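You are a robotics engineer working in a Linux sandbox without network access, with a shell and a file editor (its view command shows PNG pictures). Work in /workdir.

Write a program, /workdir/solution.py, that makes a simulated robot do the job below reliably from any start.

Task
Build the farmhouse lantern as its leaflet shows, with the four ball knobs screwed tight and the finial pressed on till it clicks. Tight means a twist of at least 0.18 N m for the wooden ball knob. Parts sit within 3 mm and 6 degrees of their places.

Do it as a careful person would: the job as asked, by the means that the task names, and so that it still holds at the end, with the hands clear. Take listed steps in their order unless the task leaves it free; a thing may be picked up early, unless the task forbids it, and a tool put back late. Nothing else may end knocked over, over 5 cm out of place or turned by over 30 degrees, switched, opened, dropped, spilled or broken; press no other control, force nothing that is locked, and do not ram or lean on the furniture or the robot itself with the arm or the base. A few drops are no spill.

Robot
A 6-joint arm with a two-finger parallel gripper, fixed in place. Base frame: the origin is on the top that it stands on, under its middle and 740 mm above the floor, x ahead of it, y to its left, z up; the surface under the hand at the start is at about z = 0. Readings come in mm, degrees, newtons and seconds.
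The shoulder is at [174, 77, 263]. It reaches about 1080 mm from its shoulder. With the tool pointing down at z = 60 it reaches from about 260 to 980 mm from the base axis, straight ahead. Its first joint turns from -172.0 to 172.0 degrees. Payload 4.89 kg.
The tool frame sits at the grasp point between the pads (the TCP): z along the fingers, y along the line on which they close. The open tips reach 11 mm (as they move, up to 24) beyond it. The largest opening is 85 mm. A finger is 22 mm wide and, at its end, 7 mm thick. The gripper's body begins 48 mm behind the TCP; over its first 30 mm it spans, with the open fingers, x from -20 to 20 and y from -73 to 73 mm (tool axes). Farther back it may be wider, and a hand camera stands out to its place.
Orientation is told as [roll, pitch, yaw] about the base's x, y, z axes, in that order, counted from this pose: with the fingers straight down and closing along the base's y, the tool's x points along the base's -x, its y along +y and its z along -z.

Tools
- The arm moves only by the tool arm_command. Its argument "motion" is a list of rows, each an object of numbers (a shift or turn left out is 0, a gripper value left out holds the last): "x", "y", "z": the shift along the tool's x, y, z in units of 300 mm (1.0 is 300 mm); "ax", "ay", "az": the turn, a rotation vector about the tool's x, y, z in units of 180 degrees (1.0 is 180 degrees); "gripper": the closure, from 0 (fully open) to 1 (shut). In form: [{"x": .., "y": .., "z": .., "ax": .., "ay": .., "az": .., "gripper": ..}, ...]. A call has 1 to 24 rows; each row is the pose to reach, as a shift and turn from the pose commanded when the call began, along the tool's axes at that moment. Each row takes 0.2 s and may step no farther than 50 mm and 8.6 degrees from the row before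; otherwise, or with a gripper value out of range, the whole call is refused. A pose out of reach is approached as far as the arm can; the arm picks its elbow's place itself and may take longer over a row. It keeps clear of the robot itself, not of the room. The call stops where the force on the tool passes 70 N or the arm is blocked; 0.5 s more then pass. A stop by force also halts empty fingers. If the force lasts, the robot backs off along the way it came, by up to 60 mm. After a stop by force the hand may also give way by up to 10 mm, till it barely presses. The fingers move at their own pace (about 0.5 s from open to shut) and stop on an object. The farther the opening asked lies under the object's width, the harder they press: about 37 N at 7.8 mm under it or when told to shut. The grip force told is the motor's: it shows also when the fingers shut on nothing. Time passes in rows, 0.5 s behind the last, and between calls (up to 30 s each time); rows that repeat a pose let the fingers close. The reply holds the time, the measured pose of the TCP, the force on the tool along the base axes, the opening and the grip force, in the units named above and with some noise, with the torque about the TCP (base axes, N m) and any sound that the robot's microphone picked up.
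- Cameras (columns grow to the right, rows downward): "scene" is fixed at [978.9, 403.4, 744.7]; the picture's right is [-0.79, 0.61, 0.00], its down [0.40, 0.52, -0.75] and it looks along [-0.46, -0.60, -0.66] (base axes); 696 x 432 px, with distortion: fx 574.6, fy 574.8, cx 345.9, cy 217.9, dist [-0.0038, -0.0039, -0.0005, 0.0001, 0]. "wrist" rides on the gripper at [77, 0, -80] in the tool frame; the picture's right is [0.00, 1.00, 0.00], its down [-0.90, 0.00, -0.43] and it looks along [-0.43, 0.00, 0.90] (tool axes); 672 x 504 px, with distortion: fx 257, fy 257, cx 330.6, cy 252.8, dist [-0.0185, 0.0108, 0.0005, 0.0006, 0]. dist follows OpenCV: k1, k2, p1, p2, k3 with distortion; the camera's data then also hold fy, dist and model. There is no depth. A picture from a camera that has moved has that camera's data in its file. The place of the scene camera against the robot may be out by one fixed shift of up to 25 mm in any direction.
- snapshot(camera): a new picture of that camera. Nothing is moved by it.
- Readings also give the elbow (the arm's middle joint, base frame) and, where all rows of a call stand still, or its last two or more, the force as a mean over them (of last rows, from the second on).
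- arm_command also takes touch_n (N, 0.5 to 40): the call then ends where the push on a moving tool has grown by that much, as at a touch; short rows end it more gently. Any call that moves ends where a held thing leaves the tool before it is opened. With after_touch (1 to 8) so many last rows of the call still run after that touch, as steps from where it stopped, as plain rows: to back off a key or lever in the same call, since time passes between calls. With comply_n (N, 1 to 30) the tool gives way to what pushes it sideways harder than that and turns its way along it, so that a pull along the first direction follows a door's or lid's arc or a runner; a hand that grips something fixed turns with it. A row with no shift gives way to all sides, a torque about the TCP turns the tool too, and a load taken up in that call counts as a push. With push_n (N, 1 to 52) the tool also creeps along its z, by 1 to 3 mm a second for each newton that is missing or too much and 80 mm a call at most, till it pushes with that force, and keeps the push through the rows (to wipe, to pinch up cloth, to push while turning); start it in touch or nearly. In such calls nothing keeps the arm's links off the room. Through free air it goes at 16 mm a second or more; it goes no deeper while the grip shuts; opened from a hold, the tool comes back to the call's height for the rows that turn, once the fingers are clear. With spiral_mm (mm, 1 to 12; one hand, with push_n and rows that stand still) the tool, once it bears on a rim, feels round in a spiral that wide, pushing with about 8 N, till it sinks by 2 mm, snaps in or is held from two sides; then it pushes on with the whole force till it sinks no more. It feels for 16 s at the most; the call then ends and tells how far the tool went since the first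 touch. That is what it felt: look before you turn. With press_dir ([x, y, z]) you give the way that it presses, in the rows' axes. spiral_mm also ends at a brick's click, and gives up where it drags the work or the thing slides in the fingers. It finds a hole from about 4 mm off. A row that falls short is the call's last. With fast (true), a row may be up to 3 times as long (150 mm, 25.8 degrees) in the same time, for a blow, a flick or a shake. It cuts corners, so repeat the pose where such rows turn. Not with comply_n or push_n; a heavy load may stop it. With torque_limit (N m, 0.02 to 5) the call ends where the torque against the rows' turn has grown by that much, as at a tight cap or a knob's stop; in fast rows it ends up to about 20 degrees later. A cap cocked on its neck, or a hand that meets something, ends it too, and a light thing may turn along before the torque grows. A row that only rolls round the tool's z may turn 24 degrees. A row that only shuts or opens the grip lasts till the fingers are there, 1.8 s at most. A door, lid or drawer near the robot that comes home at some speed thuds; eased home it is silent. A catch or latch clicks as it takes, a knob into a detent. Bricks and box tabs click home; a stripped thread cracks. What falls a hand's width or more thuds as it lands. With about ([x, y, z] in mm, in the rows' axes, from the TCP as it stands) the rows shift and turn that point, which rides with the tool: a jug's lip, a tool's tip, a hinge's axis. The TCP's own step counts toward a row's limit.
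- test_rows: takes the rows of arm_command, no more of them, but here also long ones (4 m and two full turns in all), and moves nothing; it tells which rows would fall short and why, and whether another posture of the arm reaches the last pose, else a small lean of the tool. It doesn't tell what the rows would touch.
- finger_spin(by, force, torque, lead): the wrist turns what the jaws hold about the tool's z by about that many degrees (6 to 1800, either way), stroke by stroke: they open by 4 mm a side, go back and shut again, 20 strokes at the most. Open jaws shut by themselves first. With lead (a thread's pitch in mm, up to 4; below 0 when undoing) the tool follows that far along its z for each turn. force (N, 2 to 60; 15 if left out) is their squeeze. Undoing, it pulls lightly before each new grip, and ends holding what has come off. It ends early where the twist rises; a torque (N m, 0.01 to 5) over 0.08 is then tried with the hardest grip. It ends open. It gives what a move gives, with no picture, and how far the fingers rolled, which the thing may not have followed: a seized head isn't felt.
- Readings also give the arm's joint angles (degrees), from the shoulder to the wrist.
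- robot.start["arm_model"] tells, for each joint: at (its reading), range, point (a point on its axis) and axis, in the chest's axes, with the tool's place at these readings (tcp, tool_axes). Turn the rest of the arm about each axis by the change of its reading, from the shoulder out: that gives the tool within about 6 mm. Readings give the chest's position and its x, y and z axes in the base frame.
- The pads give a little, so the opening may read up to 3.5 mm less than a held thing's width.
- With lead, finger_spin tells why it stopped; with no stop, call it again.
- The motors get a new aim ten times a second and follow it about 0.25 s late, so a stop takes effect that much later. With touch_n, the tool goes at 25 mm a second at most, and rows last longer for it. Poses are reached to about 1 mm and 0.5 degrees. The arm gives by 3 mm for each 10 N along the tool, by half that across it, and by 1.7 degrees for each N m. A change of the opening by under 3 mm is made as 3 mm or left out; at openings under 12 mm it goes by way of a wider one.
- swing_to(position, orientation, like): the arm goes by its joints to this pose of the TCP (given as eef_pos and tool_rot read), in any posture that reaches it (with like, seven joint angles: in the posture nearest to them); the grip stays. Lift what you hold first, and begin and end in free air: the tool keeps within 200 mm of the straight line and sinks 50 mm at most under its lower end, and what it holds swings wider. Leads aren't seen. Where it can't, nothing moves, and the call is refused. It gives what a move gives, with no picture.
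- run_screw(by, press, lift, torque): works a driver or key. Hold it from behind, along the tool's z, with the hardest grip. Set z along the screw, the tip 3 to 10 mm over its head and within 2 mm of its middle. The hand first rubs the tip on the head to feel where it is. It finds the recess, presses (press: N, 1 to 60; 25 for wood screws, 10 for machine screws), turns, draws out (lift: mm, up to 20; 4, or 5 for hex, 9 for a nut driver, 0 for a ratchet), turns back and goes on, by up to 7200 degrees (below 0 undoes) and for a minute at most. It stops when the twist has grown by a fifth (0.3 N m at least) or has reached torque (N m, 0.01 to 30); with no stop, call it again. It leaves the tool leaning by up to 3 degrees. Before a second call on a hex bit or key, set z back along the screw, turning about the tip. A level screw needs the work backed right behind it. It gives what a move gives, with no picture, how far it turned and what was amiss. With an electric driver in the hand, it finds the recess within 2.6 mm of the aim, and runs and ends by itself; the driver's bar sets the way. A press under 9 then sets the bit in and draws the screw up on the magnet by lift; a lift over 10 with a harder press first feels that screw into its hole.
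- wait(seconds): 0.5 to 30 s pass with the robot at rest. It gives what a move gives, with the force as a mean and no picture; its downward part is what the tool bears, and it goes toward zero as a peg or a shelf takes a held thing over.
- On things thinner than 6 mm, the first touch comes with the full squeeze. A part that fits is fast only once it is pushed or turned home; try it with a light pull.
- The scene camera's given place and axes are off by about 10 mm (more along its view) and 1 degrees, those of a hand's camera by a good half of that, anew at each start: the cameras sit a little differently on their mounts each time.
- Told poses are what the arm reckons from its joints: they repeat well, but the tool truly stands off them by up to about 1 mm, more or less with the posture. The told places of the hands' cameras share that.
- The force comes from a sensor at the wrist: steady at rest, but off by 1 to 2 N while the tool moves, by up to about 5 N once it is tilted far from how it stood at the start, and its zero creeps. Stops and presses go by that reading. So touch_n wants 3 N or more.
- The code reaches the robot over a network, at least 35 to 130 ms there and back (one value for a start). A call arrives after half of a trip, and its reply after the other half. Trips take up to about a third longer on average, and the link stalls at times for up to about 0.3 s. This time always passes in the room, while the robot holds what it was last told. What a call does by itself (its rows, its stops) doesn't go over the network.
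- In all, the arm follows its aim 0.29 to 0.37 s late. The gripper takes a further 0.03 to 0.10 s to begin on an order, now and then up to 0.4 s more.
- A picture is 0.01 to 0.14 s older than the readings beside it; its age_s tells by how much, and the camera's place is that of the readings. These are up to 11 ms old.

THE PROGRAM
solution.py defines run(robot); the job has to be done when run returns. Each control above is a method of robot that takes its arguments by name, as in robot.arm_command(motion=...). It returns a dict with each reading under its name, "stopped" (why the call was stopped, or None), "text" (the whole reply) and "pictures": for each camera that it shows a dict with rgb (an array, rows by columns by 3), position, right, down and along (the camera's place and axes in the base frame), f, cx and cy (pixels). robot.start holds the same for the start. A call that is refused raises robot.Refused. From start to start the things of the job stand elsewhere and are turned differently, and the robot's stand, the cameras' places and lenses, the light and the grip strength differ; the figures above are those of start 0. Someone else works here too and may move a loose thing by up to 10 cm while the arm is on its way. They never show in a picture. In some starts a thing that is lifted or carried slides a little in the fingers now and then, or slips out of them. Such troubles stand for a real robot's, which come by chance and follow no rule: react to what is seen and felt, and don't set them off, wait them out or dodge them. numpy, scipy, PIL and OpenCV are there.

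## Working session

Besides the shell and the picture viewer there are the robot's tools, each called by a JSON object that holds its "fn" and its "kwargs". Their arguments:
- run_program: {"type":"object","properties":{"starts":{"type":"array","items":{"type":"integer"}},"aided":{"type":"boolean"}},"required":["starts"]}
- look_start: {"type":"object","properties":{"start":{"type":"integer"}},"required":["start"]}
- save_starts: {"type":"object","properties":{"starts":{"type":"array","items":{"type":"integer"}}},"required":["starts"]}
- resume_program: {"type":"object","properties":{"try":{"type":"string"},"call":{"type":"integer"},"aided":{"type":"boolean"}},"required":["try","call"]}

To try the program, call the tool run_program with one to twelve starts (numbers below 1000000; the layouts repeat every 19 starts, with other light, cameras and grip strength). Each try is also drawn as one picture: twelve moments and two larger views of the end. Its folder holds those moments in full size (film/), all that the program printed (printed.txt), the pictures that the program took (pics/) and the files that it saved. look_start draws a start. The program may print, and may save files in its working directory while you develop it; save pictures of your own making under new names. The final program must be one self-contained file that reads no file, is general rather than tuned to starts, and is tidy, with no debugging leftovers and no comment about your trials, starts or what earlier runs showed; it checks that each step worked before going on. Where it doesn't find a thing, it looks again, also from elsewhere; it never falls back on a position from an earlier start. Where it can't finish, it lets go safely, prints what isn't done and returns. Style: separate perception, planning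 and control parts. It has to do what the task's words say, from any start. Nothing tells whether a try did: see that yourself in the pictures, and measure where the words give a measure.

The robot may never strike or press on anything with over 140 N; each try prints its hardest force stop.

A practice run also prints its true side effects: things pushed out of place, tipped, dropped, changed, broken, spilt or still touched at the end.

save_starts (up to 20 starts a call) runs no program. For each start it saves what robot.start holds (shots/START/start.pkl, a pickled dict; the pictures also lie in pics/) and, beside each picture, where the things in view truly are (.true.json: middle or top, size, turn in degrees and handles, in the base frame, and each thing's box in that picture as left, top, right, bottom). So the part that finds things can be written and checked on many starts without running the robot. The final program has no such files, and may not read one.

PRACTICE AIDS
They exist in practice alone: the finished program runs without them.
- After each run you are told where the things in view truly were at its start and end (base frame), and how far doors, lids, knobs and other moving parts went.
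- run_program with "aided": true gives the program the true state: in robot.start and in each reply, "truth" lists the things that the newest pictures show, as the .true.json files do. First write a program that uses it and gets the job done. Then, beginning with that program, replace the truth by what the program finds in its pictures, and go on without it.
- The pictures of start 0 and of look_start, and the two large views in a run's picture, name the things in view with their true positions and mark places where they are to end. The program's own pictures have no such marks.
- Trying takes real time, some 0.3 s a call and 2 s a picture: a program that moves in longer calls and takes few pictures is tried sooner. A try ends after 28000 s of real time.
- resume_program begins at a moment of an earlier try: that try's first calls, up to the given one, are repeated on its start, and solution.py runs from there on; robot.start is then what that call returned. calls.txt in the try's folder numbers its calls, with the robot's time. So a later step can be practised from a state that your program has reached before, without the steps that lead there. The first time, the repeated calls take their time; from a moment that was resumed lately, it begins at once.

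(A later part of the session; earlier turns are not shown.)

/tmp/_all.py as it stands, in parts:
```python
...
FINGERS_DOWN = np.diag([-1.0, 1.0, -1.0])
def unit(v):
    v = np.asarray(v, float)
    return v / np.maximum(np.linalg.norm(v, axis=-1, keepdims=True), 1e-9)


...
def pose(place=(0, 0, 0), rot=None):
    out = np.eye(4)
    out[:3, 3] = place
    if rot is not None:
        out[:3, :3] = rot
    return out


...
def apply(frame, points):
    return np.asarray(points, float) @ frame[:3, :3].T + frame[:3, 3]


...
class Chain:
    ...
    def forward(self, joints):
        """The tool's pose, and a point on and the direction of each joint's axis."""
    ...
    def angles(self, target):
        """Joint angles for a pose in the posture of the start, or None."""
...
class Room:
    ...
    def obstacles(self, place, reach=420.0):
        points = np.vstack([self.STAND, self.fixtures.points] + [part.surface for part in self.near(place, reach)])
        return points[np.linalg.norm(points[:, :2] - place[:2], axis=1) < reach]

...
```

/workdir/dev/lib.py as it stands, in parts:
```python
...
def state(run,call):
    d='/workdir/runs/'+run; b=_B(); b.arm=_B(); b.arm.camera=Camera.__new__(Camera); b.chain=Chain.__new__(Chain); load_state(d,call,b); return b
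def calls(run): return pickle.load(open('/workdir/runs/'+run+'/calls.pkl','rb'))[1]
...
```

{"fn": "run_program", "kwargs": {"starts": [4,7,8,9,10,13,14,35,37,34]}}

```text
start 4: the program ran to its end; ended at 1654 s after 735 calls; force stops 0; side effects: none; picture: runs/022_start4/film.png
truly, at the start (base frame, mm): slate lantern base middle [437.0, -246.0, 98.0], turned -180.0 degrees; candle cup middle [482.0, -401.0, 20.0], turned -180.0 degrees; flameless candle middle [392.0, -401.0, 51.0], turned -180.0 degrees; lantern rail middle [286.0, -122.0, 16.0], turned 39.0 degrees; lantern rail middle [756.0, -172.0, 16.0], turned -3.0 degrees; lantern rail middle [274.0, -216.0, 16.0], turned 5.0 degrees; lantern rail middle [622.0, -217.0, 16.0], turned 177.0 degrees; white spindle middle [322.0, -435.0, 49.0], turned -54.0 degrees; white spindle middle [552.0, -442.0, 49.0], turned -51.0 degrees; white spindle middle [228.0, -455.0, 49.0], turned 74.0 degrees; white spindle middle [653.0, -450.0, 49.0], turned 111.0 degrees; lantern rail middle [97.0, -318.0, 16.0], turned -16.0 degrees; lantern rail middle [622.0, -274.0, 16.0], turned 176.0 degrees; lantern rail middle [247.0, -371.0, 16.0], turned 177.0 degrees; lantern rail middle [662.0, -357.0, 16.0], turned -137.0 degrees; lantern roof middle [84.0, -439.0, 37.0], turned 90.0 degrees
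truly, at the end (base frame, mm): slate lantern base middle [435.0, -245.0, 98.0], turned -180.0 degrees; candle cup middle [435.0, -245.0, 42.0], turned -180.0 degrees; flameless candle middle [435.0, -246.0, 85.0], turned -179.0 degrees; lantern rail middle [436.0, -295.0, 160.0], turned 0.0 degrees; lantern rail middle [485.0, -245.0, 146.0], turned -90.0 degrees; lantern rail middle [435.0, -295.0, 38.0], turned 0.0 degrees; lantern rail middle [385.0, -245.0, 52.0], turned 91.0 degrees; white spindle middle [484.0, -195.0, 99.0], turned -54.0 degrees; white spindle middle [486.0, -294.0, 99.0], turned -51.0 degrees; white spindle middle [384.0, -195.0, 99.0], turned 75.0 degrees; lantern rail middle [434.0, -195.0, 160.0], turned 0.0 degrees; lantern rail middle [435.0, -196.0, 38.0], turned -179.0 degrees; lantern rail middle [385.0, -246.0, 146.0], turned 90.0 degrees; lantern rail middle [485.0, -245.0, 52.0], turned -89.0 degrees; lantern roof middle [435.0, -245.0, 195.0], turned 90.0 degrees; wooden ball knob middle [385.0, -195.0, 190.0], turned -15.0 degrees
The lantern is built.

start 7: the program ran to its end; ended at 1743 s after 680 calls; force stops 0; side effects: none; picture: runs/022_start7/film.png
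truly, at the start (base frame, mm): slate lantern base middle [419.0, -163.0, 97.0], turned -175.0 degrees; candle cup middle [475.0, -410.0, 20.0], turned 180.0 degrees; flameless candle middle [596.0, -277.0, 51.0], turned 102.0 degrees; lantern rail middle [245.0, -170.0, 16.0], turned -178.0 degrees; lantern rail middle [609.0, -91.0, 13.0], turned 105.0 degrees; lantern rail middle [245.0, -227.0, 16.0], turned -179.0 degrees; lantern rail middle [720.0, -206.0, 16.0], turned -174.0 degrees; white spindle middle [362.0, -283.0, 49.0], turned 36.0 degrees; white spindle middle [557.0, -468.0, 49.0], turned -93.0 degrees; white spindle middle [179.0, -385.0, 49.0], turned 86.0 degrees; white spindle middle [580.0, -389.0, 49.0], turned -74.0 degrees; lantern rail middle [250.0, -276.0, 16.0], turned -10.0 degrees; lantern rail middle [436.0, -333.0, 16.0], turned -6.0 degrees; lantern rail middle [245.0, -341.0, 16.0], turned 179.0 degrees; lantern rail middle [615.0, -341.0, 16.0], turned 175.0 degrees; lantern roof middle [56.0, -348.0, 37.0], turned -147.0 degrees
truly, at the end (base frame, mm): slate lantern base middle [418.0, -160.0, 97.0], turned -176.0 degrees; candle cup middle [418.0, -161.0, 41.0], turned -176.0 degrees; flameless candle middle [418.0, -159.0, 84.0], turned 105.0 degrees; lantern rail middle [421.0, -208.0, 160.0], turned -176.0 degrees; lantern rail middle [416.0, -112.0, 36.0], turned -176.0 degrees; lantern rail middle [414.0, -108.0, 157.0], turned -176.0 degrees; lantern rail middle [469.0, -157.0, 51.0], turned -86.0 degrees; white spindle middle [465.0, -106.0, 96.0], turned 25.0 degrees; white spindle middle [472.0, -206.0, 99.0], turned -89.0 degrees; white spindle middle [365.0, -113.0, 97.0], turned 75.0 degrees; lantern rail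 middle [468.0, -154.0, 145.0], turned -86.0 degrees; lantern rail middle [422.0, -211.0, 38.0], turned 4.0 degrees; lantern rail middle [368.0, -164.0, 51.0], turned 94.0 degrees; lantern rail middle [368.0, -161.0, 145.0], turned 94.0 degrees; lantern roof middle [418.0, -157.0, 194.0], turned -176.0 degrees; wooden ball knob middle [472.0, -204.0, 190.0], turned 48.0 degrees
The lantern is built.

start 8: the program ran to its end; ended at 1431 s after 603 calls; force stops 0; side effects: none; picture: runs/022_start8/film.png
truly, at the start (base frame, mm): slate lantern base middle [434.0, -116.0, 95.0], turned -74.0 degrees; candle cup middle [475.0, -410.0, 20.0], turned -180.0 degrees; flameless candle middle [382.0, -431.0, 51.0], turned 51.0 degrees; lantern rail middle [252.0, -132.0, 16.0], turned 77.0 degrees; lantern rail middle [764.0, -146.0, 16.0], turned 107.0 degrees; lantern rail middle [245.0, -227.0, 16.0], turned -179.0 degrees; lantern rail middle [694.0, -143.0, 16.0], turned -97.0 degrees; white spindle middle [314.0, -400.0, 49.0], turned -98.0 degrees; white spindle middle [473.0, -283.0, 49.0], turned -175.0 degrees; white spindle middle [230.0, -395.0, 49.0], turned -151.0 degrees; white spindle middle [354.0, -307.0, 49.0], turned 123.0 degrees; lantern rail middle [245.0, -284.0, 16.0], turned -180.0 degrees; lantern rail middle [615.0, -284.0, 16.0], turned 176.0 degrees; lantern rail middle [245.0, -341.0, 16.0], turned 179.0 degrees; lantern rail middle [615.0, -341.0, 16.0], turned 175.0 degrees; lantern roof middle [23.0, -363.0, 37.0], turned -4.0 degrees
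truly, at the end (base frame, mm): slate lantern base middle [432.0, -113.0, 95.0], turned -76.0 degrees; candle cup middle [432.0, -116.0, 39.0], turned 149.0 degrees; flameless candle middle [432.0, -112.0, 82.0], turned 50.0 degrees; lantern rail middle [445.0, -155.0, 160.0], turned 14.0 degrees; lantern rail middle [420.0, -59.0, 153.0], turned -166.0 degrees; lantern rail middle [480.0, -103.0, 48.0], turned -75.0 degrees; white spindle middle [492.0, -148.0, 99.0], turned -98.0 degrees; white spindle middle [469.0, -52.0, 91.0], turned -176.0 degrees; lantern rail middle [420.0, -69.0, 31.0], turned -166.0 degrees; lantern rail middle [445.0, -165.0, 39.0], turned -166.0 degrees; lantern rail middle [481.0, -97.0, 142.0], turned 105.0 degrees; lantern rail middle [384.0, -128.0, 50.0], turned 104.0 degrees; lantern roof middle [431.0, -105.0, 191.0], turned 14.0 degrees; wooden ball knob middle [468.0, -45.0, 182.0], turned 111.0 degrees; wooden ball knob middle [371.0, -70.0, 184.0], turned -88.0 degrees; wooden ball knob middle [493.0, -141.0, 189.0], turned -31.0 degrees
The lantern is built.

start 9: the program ran to its end; ended at 1606 s after 634 calls; force stops 0; side effects: none; picture: runs/022_start9/film.png
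truly, at the start (base frame, mm): slate lantern base middle [430.0, -255.0, 98.0], turned 180.0 degrees; candle cup middle [475.0, -410.0, 20.0], turned -180.0 degrees; flameless candle middle [398.0, -420.0, 51.0], turned 20.0 degrees; lantern rail middle [245.0, -170.0, 16.0], turned -178.0 degrees; lantern rail middle [723.0, -45.0, 7.0], turned -4.0 degrees; lantern rail middle [245.0, -227.0, 16.0], turned -179.0 degrees; lantern rail middle [615.0, -227.0, 16.0], turned 177.0 degrees; white spindle middle [278.0, -455.0, 49.0], turned -42.0 degrees; white spindle middle [565.0, -420.0, 49.0], turned 180.0 degrees; white spindle middle [106.0, -448.0, 49.0], turned 67.0 degrees; white spindle middle [683.0, -417.0, 49.0], turned -143.0 degrees; lantern rail middle [245.0, -284.0, 16.0], turned 180.0 degrees; lantern rail middle [615.0, -284.0, 16.0], turned 176.0 degrees; lantern rail middle [202.0, -333.0, 16.0], turned -9.0 degrees; lantern rail middle [615.0, -341.0, 16.0], turned 175.0 degrees; lantern roof middle [-9.0, -362.0, 36.0], turned -12.0 degrees
truly, at the end (base frame, mm): slate lantern base middle [428.0, -254.0, 98.0], turned 179.0 degrees; candle cup middle [428.0, -254.0, 42.0], turned -151.0 degrees; flameless candle middle [428.0, -254.0, 85.0], turned 34.0 degrees; lantern rail middle [379.0, -254.0, 146.0], turned -91.0 degrees; lantern rail middle [378.0, -253.0, 52.0], turned -90.0 degrees; lantern rail middle [428.0, -304.0, 38.0], turned 180.0 degrees; white spindle middle [379.0, -203.0, 99.0], turned -43.0 degrees; white spindle middle [479.0, -204.0, 99.0], turned 179.0 degrees; white spindle middle [478.0, -304.0, 99.0], turned 66.0 degrees; lantern rail middle [478.0, -255.0, 146.0], turned -91.0 degrees; lantern rail middle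 [429.0, -204.0, 38.0], turned 180.0 degrees; lantern rail middle [428.0, -204.0, 160.0], turned -1.0 degrees; lantern rail middle [478.0, -255.0, 52.0], turned 89.0 degrees; lantern roof middle [428.0, -253.0, 195.0], turned -1.0 degrees; wooden ball knob middle [478.0, -304.0, 190.0], turned -8.0 degrees; wooden ball knob middle [479.0, -204.0, 190.0], turned 32.0 degrees
The lantern is built.

start 10: the program ran to its end; ended at 1553 s after 609 calls; force stops 0; side effects: none; picture: runs/022_start10/film.png
truly, at the start (base frame, mm): slate lantern base middle [429.0, -254.0, 98.0], turned -180.0 degrees; candle cup middle [457.0, -381.0, 20.0], turned 12.0 degrees; flameless candle middle [384.0, -409.0, 51.0], turned -180.0 degrees; lantern rail middle [318.0, -105.0, 13.0], turned 136.0 degrees; lantern rail middle [594.0, -160.0, 16.0], turned 4.0 degrees; lantern rail middle [244.0, -227.0, 16.0], turned -179.0 degrees; lantern rail middle [614.0, -226.0, 16.0], turned 177.0 degrees; white spindle middle [276.0, -451.0, 49.0], turned -9.0 degrees; white spindle middle [545.0, -389.0, 49.0], turned -151.0 degrees; white spindle middle [198.0, -428.0, 49.0], turned 155.0 degrees; white spindle middle [599.0, -459.0, 49.0], turned 14.0 degrees; lantern rail middle [244.0, -284.0, 16.0], turned -180.0 degrees; lantern rail middle [614.0, -283.0, 16.0], turned 176.0 degrees; lantern rail middle [244.0, -341.0, 16.0], turned 179.0 degrees; lantern rail middle [649.0, -375.0, 16.0], turned -146.0 degrees; lantern roof middle [51.0, -356.0, 37.0], turned -50.0 degrees
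truly, at the end (base frame, mm): slate lantern base middle [429.0, -253.0, 98.0], turned 180.0 degrees; candle cup middle [429.0, -253.0, 42.0], turned 27.0 degrees; flameless candle middle [429.0, -254.0, 85.0], turned -164.0 degrees; lantern rail middle [429.0, -303.0, 160.0], turned 180.0 degrees; lantern rail middle [479.0, -254.0, 146.0], turned 90.0 degrees; lantern rail middle [428.0, -204.0, 160.0], turned 180.0 degrees; lantern rail middle [379.0, -253.0, 52.0], turned 90.0 degrees; white spindle middle [478.0, -204.0, 99.0], turned -10.0 degrees; white spindle middle [378.0, -203.0, 99.0], turned -151.0 degrees; white spindle middle [478.0, -303.0, 99.0], turned 11.0 degrees; lantern rail middle [429.0, -203.0, 38.0], turned -180.0 degrees; lantern rail middle [428.0, -303.0, 38.0], turned 180.0 degrees; lantern rail middle [479.0, -254.0, 52.0], turned 90.0 degrees; lantern rail middle [378.0, -253.0, 146.0], turned -89.0 degrees; lantern roof middle [429.0, -253.0, 195.0], turned -90.0 degrees; wooden ball knob middle [479.0, -303.0, 190.0], turned -92.0 degrees
The lantern is built.

start 13: the program ran to its end; ended at 1831 s after 794 calls; force stops 0; side effects: none; picture: runs/022_start13/film.png
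truly, at the start (base frame, mm): slate lantern base middle [444.0, -186.0, 98.0], turned 11.0 degrees; candle cup middle [494.0, -418.0, 20.0], turned 5.0 degrees; flameless candle middle [402.0, -383.0, 51.0], turned 22.0 degrees; lantern rail middle [244.0, -170.0, 16.0], turned -178.0 degrees; lantern rail middle [614.0, -169.0, 16.0], turned 178.0 degrees; lantern rail middle [244.0, -227.0, 16.0], turned -179.0 degrees; lantern rail middle [614.0, -226.0, 16.0], turned 177.0 degrees; white spindle middle [332.0, -395.0, 49.0], turned -125.0 degrees; white spindle middle [561.0, -440.0, 49.0], turned 35.0 degrees; white spindle middle [197.0, -442.0, 49.0], turned 103.0 degrees; white spindle middle [505.0, -326.0, 49.0], turned 99.0 degrees; lantern rail middle [244.0, -284.0, 16.0], turned -180.0 degrees; lantern rail middle [614.0, -283.0, 16.0], turned 176.0 degrees; lantern rail middle [244.0, -341.0, 16.0], turned 179.0 degrees; lantern rail middle [614.0, -340.0, 16.0], turned 175.0 degrees; lantern roof middle [49.0, -415.0, 37.0], turned 76.0 degrees
truly, at the end (base frame, mm): slate lantern base middle [446.0, -183.0, 98.0], turned 11.0 degrees; candle cup middle [446.0, -183.0, 42.0], turned 1.0 degrees; flameless candle middle [446.0, -183.0, 85.0], turned 3.0 degrees; lantern rail middle [456.0, -232.0, 160.0], turned -169.0 degrees; lantern rail middle [436.0, -134.0, 38.0], turned -169.0 degrees; lantern rail middle [437.0, -134.0, 160.0], turned -169.0 degrees; lantern rail middle [495.0, -174.0, 52.0], turned 101.0 degrees; white spindle middle [486.0, -124.0, 99.0], turned -131.0 degrees; white spindle middle [504.0, -223.0, 99.0], turned 31.0 degrees; white spindle middle [406.0, -241.0, 99.0], turned 93.0 degrees; white spindle middle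 [387.0, -143.0, 99.0], turned 94.0 degrees; lantern rail middle [397.0, -192.0, 52.0], turned 101.0 degrees; lantern rail middle [455.0, -232.0, 38.0], turned -169.0 degrees; lantern rail middle [495.0, -174.0, 146.0], turned 100.0 degrees; lantern rail middle [397.0, -192.0, 146.0], turned 101.0 degrees; lantern roof middle [445.0, -183.0, 195.0], turned 101.0 degrees
The lantern is built.

start 14: the program ran to its end; ended at 2061 s after 886 calls; force stops 0; side effects: none; picture: runs/022_start14/film.png
truly, at the start (base frame, mm): slate lantern base middle [367.0, -249.0, 98.0], turned 73.0 degrees; candle cup middle [452.0, -391.0, 20.0], turned -93.0 degrees; flameless candle middle [334.0, -410.0, 51.0], turned -180.0 degrees; lantern rail middle [218.0, -136.0, 16.0], turned -87.0 degrees; lantern rail middle [564.0, -170.0, 16.0], turned 178.0 degrees; lantern rail middle [194.0, -227.0, 16.0], turned -179.0 degrees; lantern rail middle [564.0, -227.0, 16.0], turned 177.0 degrees; white spindle middle [244.0, -457.0, 49.0], turned 22.0 degrees; white spindle middle [513.0, -463.0, 49.0], turned 69.0 degrees; white spindle middle [103.0, -269.0, 49.0], turned -179.0 degrees; white spindle middle [564.0, -463.0, 49.0], turned 81.0 degrees; lantern rail middle [194.0, -284.0, 16.0], turned -180.0 degrees; lantern rail middle [564.0, -284.0, 16.0], turned 176.0 degrees; lantern rail middle [194.0, -341.0, 16.0], turned 179.0 degrees; lantern rail middle [562.0, -361.0, 16.0], turned -18.0 degrees; lantern roof middle [-46.0, -379.0, 37.0], turned 123.0 degrees
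truly, at the end (base frame, mm): slate lantern base middle [366.0, -247.0, 98.0], turned 72.0 degrees; candle cup middle [366.0, -247.0, 42.0], turned -96.0 degrees; flameless candle middle [366.0, -248.0, 85.0], turned 177.0 degrees; lantern rail middle [413.0, -263.0, 160.0], turned -108.0 degrees; lantern rail middle [381.0, -199.0, 146.0], turned 163.0 degrees; lantern rail middle [318.0, -232.0, 160.0], turned -108.0 degrees; lantern rail middle [381.0, -200.0, 52.0], turned 163.0 degrees; white spindle middle [334.0, -185.0, 99.0], turned 19.0 degrees; white spindle middle [429.0, -214.0, 99.0], turned 179.0 degrees; white spindle middle [398.0, -310.0, 99.0], turned 79.0 degrees; lantern rail middle [318.0, -233.0, 38.0], turned -107.0 degrees; lantern rail middle [414.0, -262.0, 38.0], turned -108.0 degrees; lantern rail middle [351.0, -295.0, 52.0], turned 162.0 degrees; lantern rail middle [351.0, -295.0, 146.0], turned -18.0 degrees; lantern roof middle [366.0, -247.0, 195.0], turned 162.0 degrees; wooden ball knob middle [399.0, -310.0, 190.0], turned -79.0 degrees
The lantern is built.

start 35: the program ran to its end; ended at 1769 s after 849 calls; force stops 0; side effects: none; picture: runs/022_start35/film.png
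truly, at the start (base frame, mm): slate lantern base middle [429.0, -255.0, 98.0], turned -180.0 degrees; candle cup middle [474.0, -410.0, 20.0], turned -180.0 degrees; flameless candle middle [357.0, -448.0, 51.0], turned 2.0 degrees; lantern rail middle [244.0, -170.0, 16.0], turned -178.0 degrees; lantern rail middle [575.0, -159.0, 16.0], turned 141.0 degrees; lantern rail middle [290.0, -115.0, 12.0], turned 179.0 degrees; lantern rail middle [757.0, -113.0, 14.0], turned -88.0 degrees; white spindle middle [345.0, -379.0, 49.0], turned 36.0 degrees; white spindle middle [586.0, -426.0, 49.0], turned 139.0 degrees; white spindle middle [246.0, -426.0, 49.0], turned 68.0 degrees; white spindle middle [415.0, -444.0, 49.0], turned -12.0 degrees; lantern rail middle [244.0, -284.0, 16.0], turned -180.0 degrees; lantern rail middle [614.0, -283.0, 16.0], turned 176.0 degrees; lantern rail middle [244.0, -341.0, 16.0], turned 179.0 degrees; lantern rail middle [614.0, -340.0, 16.0], turned 175.0 degrees; lantern roof middle [59.0, -396.0, 37.0], turned 164.0 degrees
truly, at the end (base frame, mm): slate lantern base middle [429.0, -254.0, 98.0], turned -179.0 degrees; candle cup middle [429.0, -255.0, 42.0], turned -179.0 degrees; flameless candle middle [429.0, -255.0, 85.0], turned 17.0 degrees; lantern rail middle [479.0, -254.0, 146.0], turned -89.0 degrees; lantern rail middle [479.0, -254.0, 52.0], turned 91.0 degrees; lantern rail middle [429.0, -304.0, 160.0], turned -180.0 degrees; lantern rail middle [378.0, -254.0, 146.0], turned -89.0 degrees; white spindle middle [377.0, -205.0, 99.0], turned 38.0 degrees; white spindle middle [479.0, -303.0, 99.0], turned 118.0 degrees; white spindle middle [478.0, -204.0, 99.0], turned -14.0 degrees; lantern rail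 middle [429.0, -204.0, 160.0], turned -180.0 degrees; lantern rail middle [428.0, -204.0, 38.0], turned -179.0 degrees; lantern rail middle [429.0, -304.0, 38.0], turned -179.0 degrees; lantern rail middle [379.0, -255.0, 52.0], turned 91.0 degrees; lantern roof middle [429.0, -254.0, 195.0], turned -179.0 degrees; wooden ball knob middle [478.0, -204.0, 190.0], turned 159.0 degrees
The lantern is built.

start 37: the program ran to its end; ended at 1693 s after 744 calls; force stops 0; side effects: none; picture: runs/022_start37/film.png
truly, at the start (base frame, mm): slate lantern base middle [429.0, -255.0, 98.0], turned -180.0 degrees; candle cup middle [486.0, -415.0, 20.0], turned 65.0 degrees; flameless candle middle [391.0, -383.0, 51.0], turned 134.0 degrees; lantern rail middle [265.0, -107.0, 14.0], turned 86.0 degrees; lantern rail middle [614.0, -169.0, 16.0], turned 178.0 degrees; lantern rail middle [244.0, -227.0, 16.0], turned -179.0 degrees; lantern rail middle [611.0, -92.0, 7.0], turned 13.0 degrees; white spindle middle [294.0, -420.0, 49.0], turned -180.0 degrees; white spindle middle [680.0, -396.0, 49.0], turned 110.0 degrees; white spindle middle [236.0, -461.0, 49.0], turned 68.0 degrees; white spindle middle [619.0, -443.0, 49.0], turned -46.0 degrees; lantern rail middle [244.0, -284.0, 16.0], turned -180.0 degrees; lantern rail middle [614.0, -283.0, 16.0], turned 176.0 degrees; lantern rail middle [244.0, -341.0, 16.0], turned 179.0 degrees; lantern rail middle [614.0, -340.0, 16.0], turned 175.0 degrees; lantern roof middle [51.0, -396.0, 37.0], turned 18.0 degrees
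truly, at the end (base frame, mm): slate lantern base middle [428.0, -254.0, 98.0], turned -180.0 degrees; candle cup middle [428.0, -254.0, 42.0], turned 50.0 degrees; flameless candle middle [428.0, -255.0, 85.0], turned 116.0 degrees; lantern rail middle [428.0, -304.0, 160.0], turned 0.0 degrees; lantern rail middle [477.0, -254.0, 52.0], turned 90.0 degrees; lantern rail middle [427.0, -205.0, 160.0], turned -180.0 degrees; lantern rail middle [477.0, -255.0, 146.0], turned 90.0 degrees; white spindle middle [477.0, -204.0, 99.0], turned -178.0 degrees; white spindle middle [377.0, -204.0, 99.0], turned 110.0 degrees; white spindle middle [478.0, -305.0, 99.0], turned -46.0 degrees; lantern rail middle [428.0, -305.0, 38.0], turned -180.0 degrees; lantern rail middle [428.0, -204.0, 38.0], turned -180.0 degrees; lantern rail middle [378.0, -255.0, 146.0], turned 90.0 degrees; lantern rail middle [378.0, -255.0, 52.0], turned 90.0 degrees; lantern roof middle [427.0, -254.0, 195.0], turned 0.0 degrees; wooden ball knob middle [477.0, -204.0, 190.0], turned 119.0 degrees
The lantern is built.

start 34: the program ran to its end; ended at 1626 s after 695 calls; force stops 0; side effects: none; picture: runs/022_start34/film.png
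truly, at the start (base frame, mm): slate lantern base middle [431.0, -89.0, 94.0], turned 88.0 degrees; candle cup middle [474.0, -402.0, 20.0], turned 166.0 degrees; flameless candle middle [389.0, -415.0, 51.0], turned 180.0 degrees; lantern rail middle [243.0, -127.0, 15.0], turned -87.0 degrees; lantern rail middle [702.0, -124.0, 12.0], turned 180.0 degrees; lantern rail middle [250.0, -231.0, 16.0], turned -179.0 degrees; lantern rail middle [620.0, -233.0, 16.0], turned 177.0 degrees; white spindle middle [597.0, -400.0, 49.0], turned 3.0 degrees; white spindle middle [689.0, -442.0, 49.0], turned -55.0 degrees; white spindle middle [56.0, -429.0, 49.0], turned 16.0 degrees; white spindle middle [412.0, -320.0, 49.0], turned -26.0 degrees; lantern rail middle [250.0, -288.0, 16.0], turned 180.0 degrees; lantern rail middle [641.0, -287.0, 16.0], turned -173.0 degrees; lantern rail middle [250.0, -345.0, 16.0], turned 179.0 degrees; lantern rail middle [620.0, -347.0, 16.0], turned 175.0 degrees; lantern roof middle [85.0, -333.0, 37.0], turned -178.0 degrees
truly, at the end (base frame, mm): slate lantern base middle [429.0, -86.0, 94.0], turned 88.0 degrees; candle cup middle [429.0, -90.0, 38.0], turned -165.0 degrees; flameless candle middle [430.0, -86.0, 81.0], turned 175.0 degrees; lantern rail middle [479.0, -82.0, 156.0], turned 88.0 degrees; lantern rail middle [431.0, -32.0, 138.0], turned 178.0 degrees; lantern rail middle [428.0, -140.0, 52.0], turned 178.0 degrees; white spindle middle [478.0, -137.0, 99.0], turned -56.0 degrees; white spindle middle [481.0, -38.0, 91.0], turned 13.0 degrees; lantern rail middle [379.0, -89.0, 34.0], turned -91.0 degrees; lantern rail middle [431.0, -39.0, 44.0], turned 178.0 degrees; lantern rail middle [479.0,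 -92.0, 34.0], turned -91.0 degrees; lantern rail middle [427.0, -132.0, 145.0], turned 179.0 degrees; lantern roof middle [428.0, -78.0, 190.0], turned 178.0 degrees; wooden ball knob middle [378.0, -128.0, 189.0], turned -130.0 degrees; wooden ball knob middle [478.0, -131.0, 189.0], turned 94.0 degrees; wooden ball knob middle [481.0, -31.0, 182.0], turned 78.0 degrees
The lantern is built.
```

```bash
cd /workdir && cp solution.py sol_022_dev.py && cp -r src src_bak7; for d in runs/022_*; do echo "== $d"; grep -E "TROUBLE|nudge|tow |heard|=====" $d/log.txt | awk '/=====/{s=$3" "$4; next} {print s": "$0}' | sed -E 's/rows.*(heard[^]]*).*/\1/' | cut -c1-150; done
```

```text
== runs/022_start10
2 rail: [100] heard: thud'
3 rail: [124] heard: thud'
19 finial: [605] heard: snap'
== runs/022_start13
6 spindle: [209] TROUBLE the spindle slipped out of the fingers
14 roof: [476] heard: thud'
14 roof: [476] TROUBLE the roof slipped out of the fingers
19 finial: [661] TROUBLE the arm was stopped: stopped in row 3: the arm was blocked (forearm on something outside); the commanded pose is now the meas
19 finial: [698] TROUBLE the fingers met something on the way to the finial
19 finial: [790] heard: snap'
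== runs/022_start14
2 rail: [99] heard: thud'
9 spindle: [254] TROUBLE a pose is out of the robot's reach
13 rail: [410] TROUBLE a pose is out of the robot's reach
13 rail: [431] TROUBLE a pose is out of the robot's reach
13 rail: [452] TROUBLE a pose is out of the robot's reach
13 rail: [473] TROUBLE a pose is out of the robot's reach
13 rail: [494] TROUBLE a pose is out of the robot's reach
13 rail: [515] TROUBLE a pose is out of the robot's reach
13 rail: [536] TROUBLE a pose is out of the robot's reach
13 rail: [557] TROUBLE a pose is out of the robot's reach
19 finial: [882] heard: snap'
== runs/022_start34
19 finial: [691] heard: snap'
== runs/022_start35
3 rail: [114] TROUBLE the rail was missed
6 spindle: [228] heard: thud'
6 spindle: [228] TROUBLE the spindle slipped out of the fingers
17 knob: [647] TROUBLE the knob is no longer where it was
19 finial: [845] heard: snap'
== runs/022_start37
14 roof: [408] TROUBLE the roof slipped out of the fingers
18 knob: [562] TROUBLE the knob is no longer where it was
19 finial: [697] TROUBLE the hand has no room to set the finial on
19 finial: [740] heard: snap'
== runs/022_start4
14 roof: [405] TROUBLE the roof slipped out of the fingers
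18 knob: [563] TROUBLE the knob was missed
19 finial: [731] heard: snap'
== runs/022_start7
19 finial: [676] heard: snap'
== runs/022_start8
19 finial: [599] heard: snap'
== runs/022_start9
4 rail: [151] TROUBLE the rail is not firmly on its seat
4 rail: [174] nudge [ 380.66 -190.61   96.29] [ 380.67 -190.62   84.23] [ 0.  -0.6 -0.8]
19 finial: [630] heard: snap'
```

```bash
cd /workdir && cat dev/knobs.py; python dev/knobs.py runs/022_* | cut -c1-220; ls runs/022_start4 | grep -v -E "^sk|^ck" 
```

```text
import sys,re,glob
for d in sys.argv[1:]:
    L=open(d+'/log.txt').read().split('\n'); cur=None; out=[]
    for l in L:
        if '=====' in l or 'END' in l:
            if cur and cur[0] in('knob','finial'): out.append(' '.join(map(str,cur[1:])))
            cur=[l.split()[3] if '=====' in l else '']
        elif cur:
            if '] left' in l: cur.append('L%.1f'%float(l.split()[2]))
            m=re.search(r'fingers rolled: ([\d.-]+)',l)
            if m: cur.append('%d%s'%(float(m[1]),'T' if 'torque asked' in l else '' if ' None [' in l else '?'))
            if '] pressed' in l: cur.append('P'+l.split()[2]+':'+l.split()[3])
            m=re.search(r'placed ([\d.]+) \[(.*)\]',l)
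            if m: cur.append('sc%s z%.1f'%(m[1],float(m[2].split()[2])))
    print(d[5:],' | '.join(out))
022_start10 L10.8 L7.3 1140 900 132T sc0.84 z0.7 | L6.7 1040 900 268T sc0.81 z-0.7 | L9.9 L5.8 990 900 303T sc0.78 z-0.8 | L6.3 1040 900 426T sc0.84 z0.6 | L1.8 P20:[ sc0.71 z1.6
022_start13 L6.3 1110 900 156T sc0.82 z-1.6 | L10.7 L6.7 900 900 598 151T sc0.88 z-0.2 | L6.7 1140 900 140T sc0.75 z-0.2 | L6.6 890 900 407T sc0.82 z-0.2 | L6.9 L2.2 P20:[-0.28 sc0.73 z0.4
022_start14 L7.6 1060 900 236T sc0.83 z-0.8 | L11.3 L7.2 1120 900 137T sc0.81 z-1.1 | L6.3 1030 900 251T sc0.81 z-0.4 | L10.9 L6.6 960 900 307T sc0.88 z-0.4 | L6.6 L1.6 P20:[-0.44 sc0.72 z0.4
022_start34 L10.7 L10.4 L8.8 L6.0 1210 900 103T sc0.87 z-1.2 | L6.8 1120 900 127T sc0.80 z-0.4 | L6.0 1020 900 251T sc0.80 z-1.0 | L6.5 1130 900 127T sc0.89 z-0.8 | L1.6 P20:[-0.13 sc0.76 z-0.8
022_start35 L6.5 1120 900 128T sc0.88 z0.1 | L7.4 910 900 386T sc0.86 z-0.7 | L6.2 960 900 317T sc0.77 z-0.6 | L7.0 910 900 382T sc0.79 z-0.3 | L1.5 P20:[0.08 sc0.74 z0.4
022_start37 L6.2 1120 900 133T sc0.88 z-1.3 | L6.0 1050 890 263T sc0.87 z-1.9 | L6.0 990 900 309T sc0.79 z-0.5 | L6.2 1040 900 258T sc0.80 z0.1 | L1.2 P20:[ sc0.72 z0.0
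022_start4 L6.5 1140 900 130T sc0.87 z0.1 | L6.3 1040 1080 182T sc0.86 z-1.9 | L6.2 1140 900 144T sc0.78 z-1.4 | L6.3 1070 900 204T sc0.84 z-0.2 | L7.2 L2.5 P20:[-0.18 sc0.77 z0.7
022_start7 L6.4 1120 900 125T sc0.88 z-2.0 | L6.8 890 900 383T sc0.87 z-1.6 | L7.4 1140 900 130T sc0.85 z-0.4 | L6.8 900 900 378T sc0.81 z-1.4 | L6.1 L1.6 P20:[-0.26 sc0.75 z0.0
022_start8 L6.7 1120 900 130T sc0.87 z-1.2 | L10.9 L6.9 1040 900 255T sc0.85 z-2.0 | L6.6 990 900 281T sc0.83 z-0.9 | L7.3 890 900 394T sc0.81 z0.5 | L2.0 P20:[ sc0.78 z0.1
022_start9 L6.4 1120 900 362T sc0.80 z0.2 | L6.5 1040 900 332T sc0.80 z-0.0 | L6.6 960 900 311T sc0.81 z-0.2 | L6.7 910 900 721 39T sc0.82 z-0.4 | L7.4 L2.0 P20:[-0.46 sc0.70 z0.5
calls.pkl
calls.txt
film
film.png
log.txt
pics
printed.txt
solution.py
```

```bash
cd /workdir && cat dev/show.sh; dev/show.sh 022_start13 640 705 230
```

```text
show () 
{ 
    awk -v a=$2 -v b=$3 -F'[][]' '$2>=a && $2<=b' runs/$1/log.txt | sed 's/  */ /g; s/the force on the tool changed by as much as was asked/TOUCH/g; s/; the commanded pose now lies on the row.s line, as far along as the tool got//' | cut -c1-${4:-200}
}
show "$@"
[640] rows 3 None {} [ 501.7 -224.7 253.3] err [ 0.22 -0.85 0.59 -0.14 -0.05 0.17] F [-0.3, -2.7, -0.4] op 28.0 None 
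[641] pin 0.79 [-1.34 0.09 0. ]
[641] sight held 0.73 [ 0.9 0.12 33.24] [ 0.65 0.12 -1.15] [0.02 0.02 0. ] base 0.53 [ 0.38 -1.2 0.84] [-0.04 0.41 -0.01]
[642] rows 4 None {} [ 501.8 -225.2 225.5] err [ 0.28 -0.5 0.47 0.16 0.18 0.17] F [-0.6, -3.0, 0.1] op 28.0 None 
[643] rows 5 None {'touch_n': 5} [ 501.6 -225.2 214.6] err [ 0.26 -0.46 8.57 0.13 0.08 0.27] F [-0.5, -3.1, -0.8] op 28.0 stopped in row 5: TOUCH 
[643] left 6.57 rise 12.0 short 0 [ 0.07 -0.42 6.57]
[644] spin 1440 0.26 [ 502.5 -225.8 212.4] -190.9 F [-0.8, -2.6, -1.2] M [0.39, -0.11, 0.02] op 41.6 None ['fingers rolled: 890.0', 'strokes: 6']
[645] rows 3 None {} [ 502. -224.9 212.2] err [ 0.6 -0.17 -0.21 0.15 0.28 -0. ] F [-0.6, -2.3, -0.9] op 41.6 None 
[646] spin 1440 0.26 [ 502.5 -226.6 209.3] -191.1 F [-0.5, -2.3, -0.2] M [0.34, -0.09, 0.02] op 41.6 None ['fingers rolled: 900.0', 'strokes: 6']
[647] rows 3 None {} [ 501.4 -224.8 209.3] err [ 0.03 -0.07 -0.01 0.01 0.1 -0. ] F [-1.0, -2.8, 0.0] op 41.6 None 
[648] spin 1440 0.26 [ 503.9 -226.3 208. ] -21.3 F [0.0, -2.2, 0.1] M [0.31, -0.02, 0.04] op 41.6 the twist at the wrist rose to the torque asked for ['fingers rolled: 407.0', 'strokes: 5']
[649] rows 2 42.0 {} [ 503.9 -226.3 208. ] err [0. 0. 0. 0. 0. 0.] F [-0.2, -2.2, 0.1] op 41.6 None 
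[650] rows 5 None {} [ 503.6 -226.2 278.2] err [-0.12 -0.1 0.2 0. 0. 0. ] F [-0.8, -2.7, -0.7] op 41.6 None 
[651] placed 0.82 [ 0.24 -1.33 -0.22] 1.04
[651] ===== 19 finial [ 0. 0. 206.] clock 1646.8
[653] rows 13 85.3 {} [ 711.2 -457. 148.7] err [ 0.98 0.75 -0.22 0.04 0.09 0.1 ] F [-0.3, -2.8, -0.6] op 85.2 None 
[656] rows 9 85.3 {} [ 763.7 -403.7 124.3] err [-0. 0.57 -0.05 -0.09 -0.03 0.16] F [0.2, -2.9, 0.3] op 85.2 None 
[657] examine finial [ 710.2 -457.8 20.3] tilt 88.8 hd 123.6 sc 0.72 -> finial [ 712.5 -456.4 19.9] tilt 90.0 hd 124.6 sc 0.81 2
[657] plan finial [ 712.5 -456.4 19.9] tilt 90.0 hd 124.6 sc 0.81 merit 17 lean 35 finial [ 674.5 -370.5 30. ] tilt 0.0 hd -150.0 sc 0.00
[659] rows 16 40 {} [ 689.4 -420.9 101.3] err [ 2.13 -1.17 7.18 -0.45 -0.41 -0.11] F [-0.8, -1.3, -1.2] op 40.0 None ['the forearm leant on something, up to 38 N']
[660] pregrasp finial [ 712.5 -456.4 19.9] tilt 90.0 hd 124.6 sc 0.81 -> finial [ 712.7 -456.7 19.8] tilt 90.2 hd 124.6 sc 0.68
[661] rows 3 None {} [ 705.2 -442. 84.4] err [ 6.43 -5.48 19.1 -0.08 -0.45 0.21] F [-0.4, -1.4, -0.8] op 40.0 stopped in row 3: the arm was blocked (forearm on something outside); the commanded pose is now the measured one ['the f
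[661] TROUBLE the arm was stopped: stopped in row 3: the arm was blocked (forearm on something outside); the commanded pose is now the measured one
[662] rows 2 50.0 {} [ 705.3 -442. 84.5] err [ 0.1 0. 0.1 0. -0. 0. ] F [-0.4, -1.3, -0.9] op 50.0 None 
[663] rows 6 None {} [ 691.7 -423.1 147.1] err [-0.08 -0.06 0.14 0. -0. 0. ] F [-0.4, -1.3, -1.2] op 50.0 None 
[665] rows 17 85.3 {} [ 443.6 -184.4 368.2] err [-0.09 -0.29 -0.05 0.14 -0.03 -0.03] F [-0.4, -1.9, -0.3] op 85.2 None 
[668] rows 8 85.3 {} [ 443.8 -342.6 317. ] err [ 0.11 0.21 0.31 -0.06 -0.01 -0.18] F [-0.9, -2.3, 0.5] op 85.2 None 
[671] rows 8 85.3 {} [ 556.6 -295.8 317. ] err [ 0.69 0.53 0.31 -0.08 0.04 0.15] F [-1.2, -3.1, 0.5] op 85.2 None 
[674] rows 7 85.3 {} [ 601.9 -183.9 316.1] err [-0.49 0.21 -0.59 0.04 -0.1 -0.21] F [-0.3, -3.6, 0.3] op 85.2 None 
[675] lantern base [ 443.7 -184.1 98.3] tilt 0.5 hd 9.3 sc 0.70 -> base [ 444.3 -185.4 97.4] tilt 0.1 hd 9.1 sc 0.72 4
[677] rows 13 85.3 {} [ 713.1 -456.8 209.9] err [ 0.59 -0.44 -0.1 -0.13 0.15 0.14] F [-0.4, -2.3, 0.3] op 85.2 None 
[680] rows 7 85.3 {} [ 799.6 -369.1 170.2] err [-0.19 -0.02 0.31 0.05 -0.11 0.18] F [-0.7, -3.4, -0.8] op 85.2 None 
[683] rows 12 85.3 {} [ 589.1 -456.3 170.2] err [ 0.02 0.06 0.31 -0.02 0.25 0.1 ] F [-1.4, -1.2, 0.2] op 85.2 None 
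[686] rows 13 85.3 {} [ 624.8 -368.5 169.9] err [-0.43 0.58 0.01 0.14 0.1 -0.16] F [-0.8, -1.5, -0.1] op 85.2 None 
[687] examine finial [ 712.7 -456.7 19.8] tilt 90.2 hd 124.6 sc 0.81 -> finial [ 712.3 -456.5 20.2] tilt 89.5 hd 124.3 sc 0.78 4
[687] look about [ 712.51 -456.36 0. ] []
[689] rows 8 85.3 {} [ 712.9 -456.3 149.6] err [ 0.58 0.18 0.7 0. -0.2 0.02] F [-0.8, -3.0, 0.5] op 85.2 None 
[692] rows 8 85.3 {} [ 636.3 -455.9 123.8] err [-0.39 0.58 -0.53 -0.05 0.09 -0.04] F [-1.2, -1.9, 0.0] op 85.2 None 
[693] examine finial [ 712.3 -456.5 20.2] tilt 89.5 hd 124.3 sc 0.78 -> finial [ 712.5 -456.6 19.9] tilt 89.7 hd 124.4 sc 0.81 2
[693] plan finial [ 712.5 -456.6 19.9] tilt 89.7 hd 124.4 sc 0.81 merit 17 lean 35 finial [ 674.5 -370.5 30. ] tilt 0.0 hd -150.0 sc 0.00
[695] rows 13 40 {} [ 688.6 -421.2 97.8] err [ 1.15 -1.11 3.54 -0.21 -0.14 -0.21] F [-0.4, -1.7, -0.7] op 40.8 None ['the forearm leant on something, up to 20 N']
[696] pregrasp finial [ 712.5 -456.6 19.9] tilt 89.7 hd 124.4 sc 0.81 -> finial [ 712.6 -456.9 19.8] tilt 89.9 hd 124.7 sc 0.69
[697] rows 3 None {} [ 700.6 -438.1 70.7] err [ 1.9 -1.33 5.35 -0.13 -0.39 0.12] F [-1.1, -2.1, -0.2] op 40.8 None ['the forearm leant on something, up to 63 N']
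[698] rows 5 None {'touch_n': 5} [ 706.9 -450.9 34.2] err [-3.23 2.41 -2.51 0.01 0.11 -0.01] F [-0.8, -1.8, -0.5] op 40.0 stopped in row 5: TOUCH ['the forearm leant on something, up to 63 N']
[698] TROUBLE the fingers met something on the way to the finial
[699] rows 2 50.0 {} [ 706.9 -450.9 32.8] err [ 0. 0. -1.4 0. 0. 0. ] F [-0.9, -1.5, -1.0] op 50.0 None 
[700] rows 6 None {} [ 694. -431.7 95.9] err [ 0.1 0.3 -1.07 0. 0. 0. ] F [-0.5, -2.4, -0.7] op 50.0 None ['the forearm leant on something, up to 11 N']
[702] rows 19 85.3 {} [ 445. -184.9 366.8] err [ 0.68 0.5 -0.59 -0.03 -0.14 0.26] F [0.3, -3.4, -0.2] op 85.2 None 
[705] rows 8 85.3 {} [ 444.1 -344. 315.8] err [-0.22 0.1 -0.03 -0.04 0.01 -0.18] F [-0.9, -2.6, 0.6] op 85.2 None 
```

```bash
cd /workdir && grep -l "leant on" runs/0[12]*/log.txt | tr '\n' ' '; grep -c "leant" runs/022_*/log.txt | tr '\n' ' '; cat > dev/t33.py <<'EOF'
exec(open('/workdir/dev/lib.py').read())
run='022_start13'; b=state(run,651); C=calls(run); room=b.room; ch=room.chain
obs=room.obstacles(np.array([500,-300,0.]),600)
for k in (653,656,659,661,663,695,697,698,699,700):
    r=C[k-1][2]; j=np.array(r['joint angles']); j=j[[0,1,3,4,5,6]] if len(j)==7 else j
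    tool,P,A=ch.forward(j)
    T=pose(r['eef_pos'],Rotation.from_euler('xyz',r['tool_rot'],degrees=True).as_matrix()@FINGERS_DOWN)
    z=unit(P[3]-P[2]); y=A[3]; x=np.cross(y,z); F=pose(P[3],np.c_[x,y,z])
    L=apply(inv(F),obs); d=np.hypot(np.hypot(L[:,0],L[:,1]),np.maximum(L[:,2],0)+np.maximum(-392-L[:,2],0)); n=d.argmin()
    print(k,j,'model',ch.angles(T),'tcp err',tool[:3,3]-T[:3,3],'\n   P2',P[2],'P3',P[3],'P4',P[4],'elbow',r['elbow'],'near %.1f'%d[n],obs[n],'local',L[n],[l for l in r['text'].split('\n') if 'leant' in l])
EOF
python dev/t33.py
```

```text
runs/013_start4/log.txt runs/021_start21/log.txt runs/021_start30/log.txt runs/022_start13/log.txt runs/022_start9/log.txt runs/022_start10/log.txt:0 runs/022_start13/log.txt:9 runs/022_start14/log.txt:0 runs/022_start34/log.txt:0 runs/022_start35/log.txt:0 runs/022_start37/log.txt:0 runs/022_start4/log.txt:0 runs/022_start7/log.txt:0 runs/022_start8/log.txt:0 runs/022_start9/log.txt:3 653 [-44.7  49.3  63.1 112.3  90.1 -23.5] model [-44.74  49.41  62.87 112.2   90.04 -23.49] tcp err [-0.69  1.11 -0.18] 
   P2 [ 292.82 -221.25  540.09] P3 [ 550.71 -475.95  390.74] P4 [ 639.95 -385.6   390.74] elbow [293.9, -221.8, 539.9] near 207.8 [ 549.55 -654.78  285.  ] local [-50.21 128.05 155.72] []
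656 [-29.6  62.5  45.4  97.2 124.6  -5.1] model [-29.62  62.73  44.94  96.91 124.6   -5.05] tcp err [-0.89  0.8   0.1 ] 
   P2 [ 390.09 -179.63  459.2 ] P3 [ 714.65 -363.59  338.75] P4 [ 777.28 -253.1   338.75] elbow [391.1, -180.0, 459.0] near 204.6 [ 506.92 -228.03  204.24] local [-204.06  -15.5  -194.26] []
659 [-41.4  45.7  98.8 179.3  98.1  11.6] model [-41.33  45.71  98.63 179.12  98.18  11.72] tcp err [-1.13  0.13 -0.35] 
   P2 [ 291.63 -195.48  559.77] P3 [ 462.59 -345.88  240.64] P4 [ 546.48 -250.54  240.64] elbow [292.9, -196.0, 560.0] near 113.2 [ 411.1  -252.93  195.97] local [-107.4   -35.76  -21.75] ['the forearm leant on something, up to 38 N']
661 [-42.   49.4  94.  178.2  97.4  11. ] model [-41.98  49.47  93.9  178.2   97.38  11.03] tcp err [-0.94  0.24  0.4 ] 
   P2 [ 303.35 -210.29  539.53] P3 [ 477.24 -366.54  224.83] P4 [ 562.13 -272.08  224.82] elbow [304.9, -210.9, 539.0] near 124.4 [ 407.53 -254.65  196.  ] local [-118.85  -36.62  -52.38] ['the forearm leant on something, up to 78 N']
663 [-41.5  41.   98.3 174.   97.6  11.4] model [-41.5   41.04  98.09 173.9   97.65  11.42] tcp err [-0.86  1.11 -0.9 ] 
   P2 [ 272.29 -179.11  583.69] P3 [ 463.96 -348.33  286.51] P4 [ 548.02 -253.14  286.51] elbow [273.0, -179.0, 584.0] near 141.8 [ 411.1  -252.93  195.97] local [-136.96  -36.51    1.61] []
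695 [-41.3  45.9  98.6 178.7  98.3  11.9] model [-41.36  45.95  98.45 178.64  98.27  11.94] tcp err [-0.53  1.24 -0.1 ] 
   P2 [ 292.75 -195.76  558.71] P3 [ 463.97 -345.86  239.58] P4 [ 547.7  -250.37  239.57] elbow [294.0, -196.0, 559.0] near 113.1 [ 411.1  -252.93  195.97] local [-107.56  -35.01  -23.17] ['the forearm leant on something, up to 20 N']
697 [-41.9  50.5  94.9 180.1  97.5  11. ] model [-41.96  50.46  94.8  179.97  97.47  11.05] tcp err [-0.43  1.26 -0.45] 
   P2 [ 307.63 -213.37  533.28] P3 [ 473.5  -361.89  210.61] P4 [ 558.23 -267.29  210.61] elbow [308.9, -213.8, 533.0] near 113.5 [ 407.53 -254.65  196.  ] local [-107.64  -35.88  -56.52] ['the forearm leant on something, up to 63 N']
698 [-42.3  55.4  91.5 181.2  97.5  10.7] model [-42.33  55.47  91.25 181.01  97.52  10.73] tcp err [-0.63  1.26 -0.18] 
   P2 [ 322.34 -229.83  504.28] P3 [ 480.87 -373.77  175.9 ] P4 [ 566.25 -279.76  175.89] elbow [323.1, -230.1, 504.0] near 108.8 [ 407.53 -254.65  196.  ] local [-101.58  -38.88  -90.24] ['the forearm leant on something, up to 63 N']
699 [-42.3  55.6  91.4 181.3  97.5  10.7] model [-42.33  55.63  91.21 181.12  97.52  10.73] tcp err [-0.43  1.08 -0.38] 
   P2 [ 322.96 -230.39  503.06] P3 [ 481.06 -373.95  174.3 ] P4 [ 566.45 -279.94  174.3 ] elbow [324.0, -231.0, 503.0] near 108.3 [ 407.53 -254.65  196.  ] local [-101.09  -38.88  -91.54] []
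700 [-41.8  46.9  96.7 177.8  97.8  11.1] model [-41.83  46.93  96.57 177.73  97.8   11.14] tcp err [-0.57  0.98 -0.2 ] 
   P2 [ 294.85 -201.2   553.34] P3 [ 468.47 -356.11  237.82] P4 [ 553.03 -261.35  237.82] elbow [296.1, -201.9, 554.0] near 121.0 [ 411.1  -252.93  195.97] local [-114.58  -38.78  -32.49] ['the forearm leant on something, up to 11 N']
```

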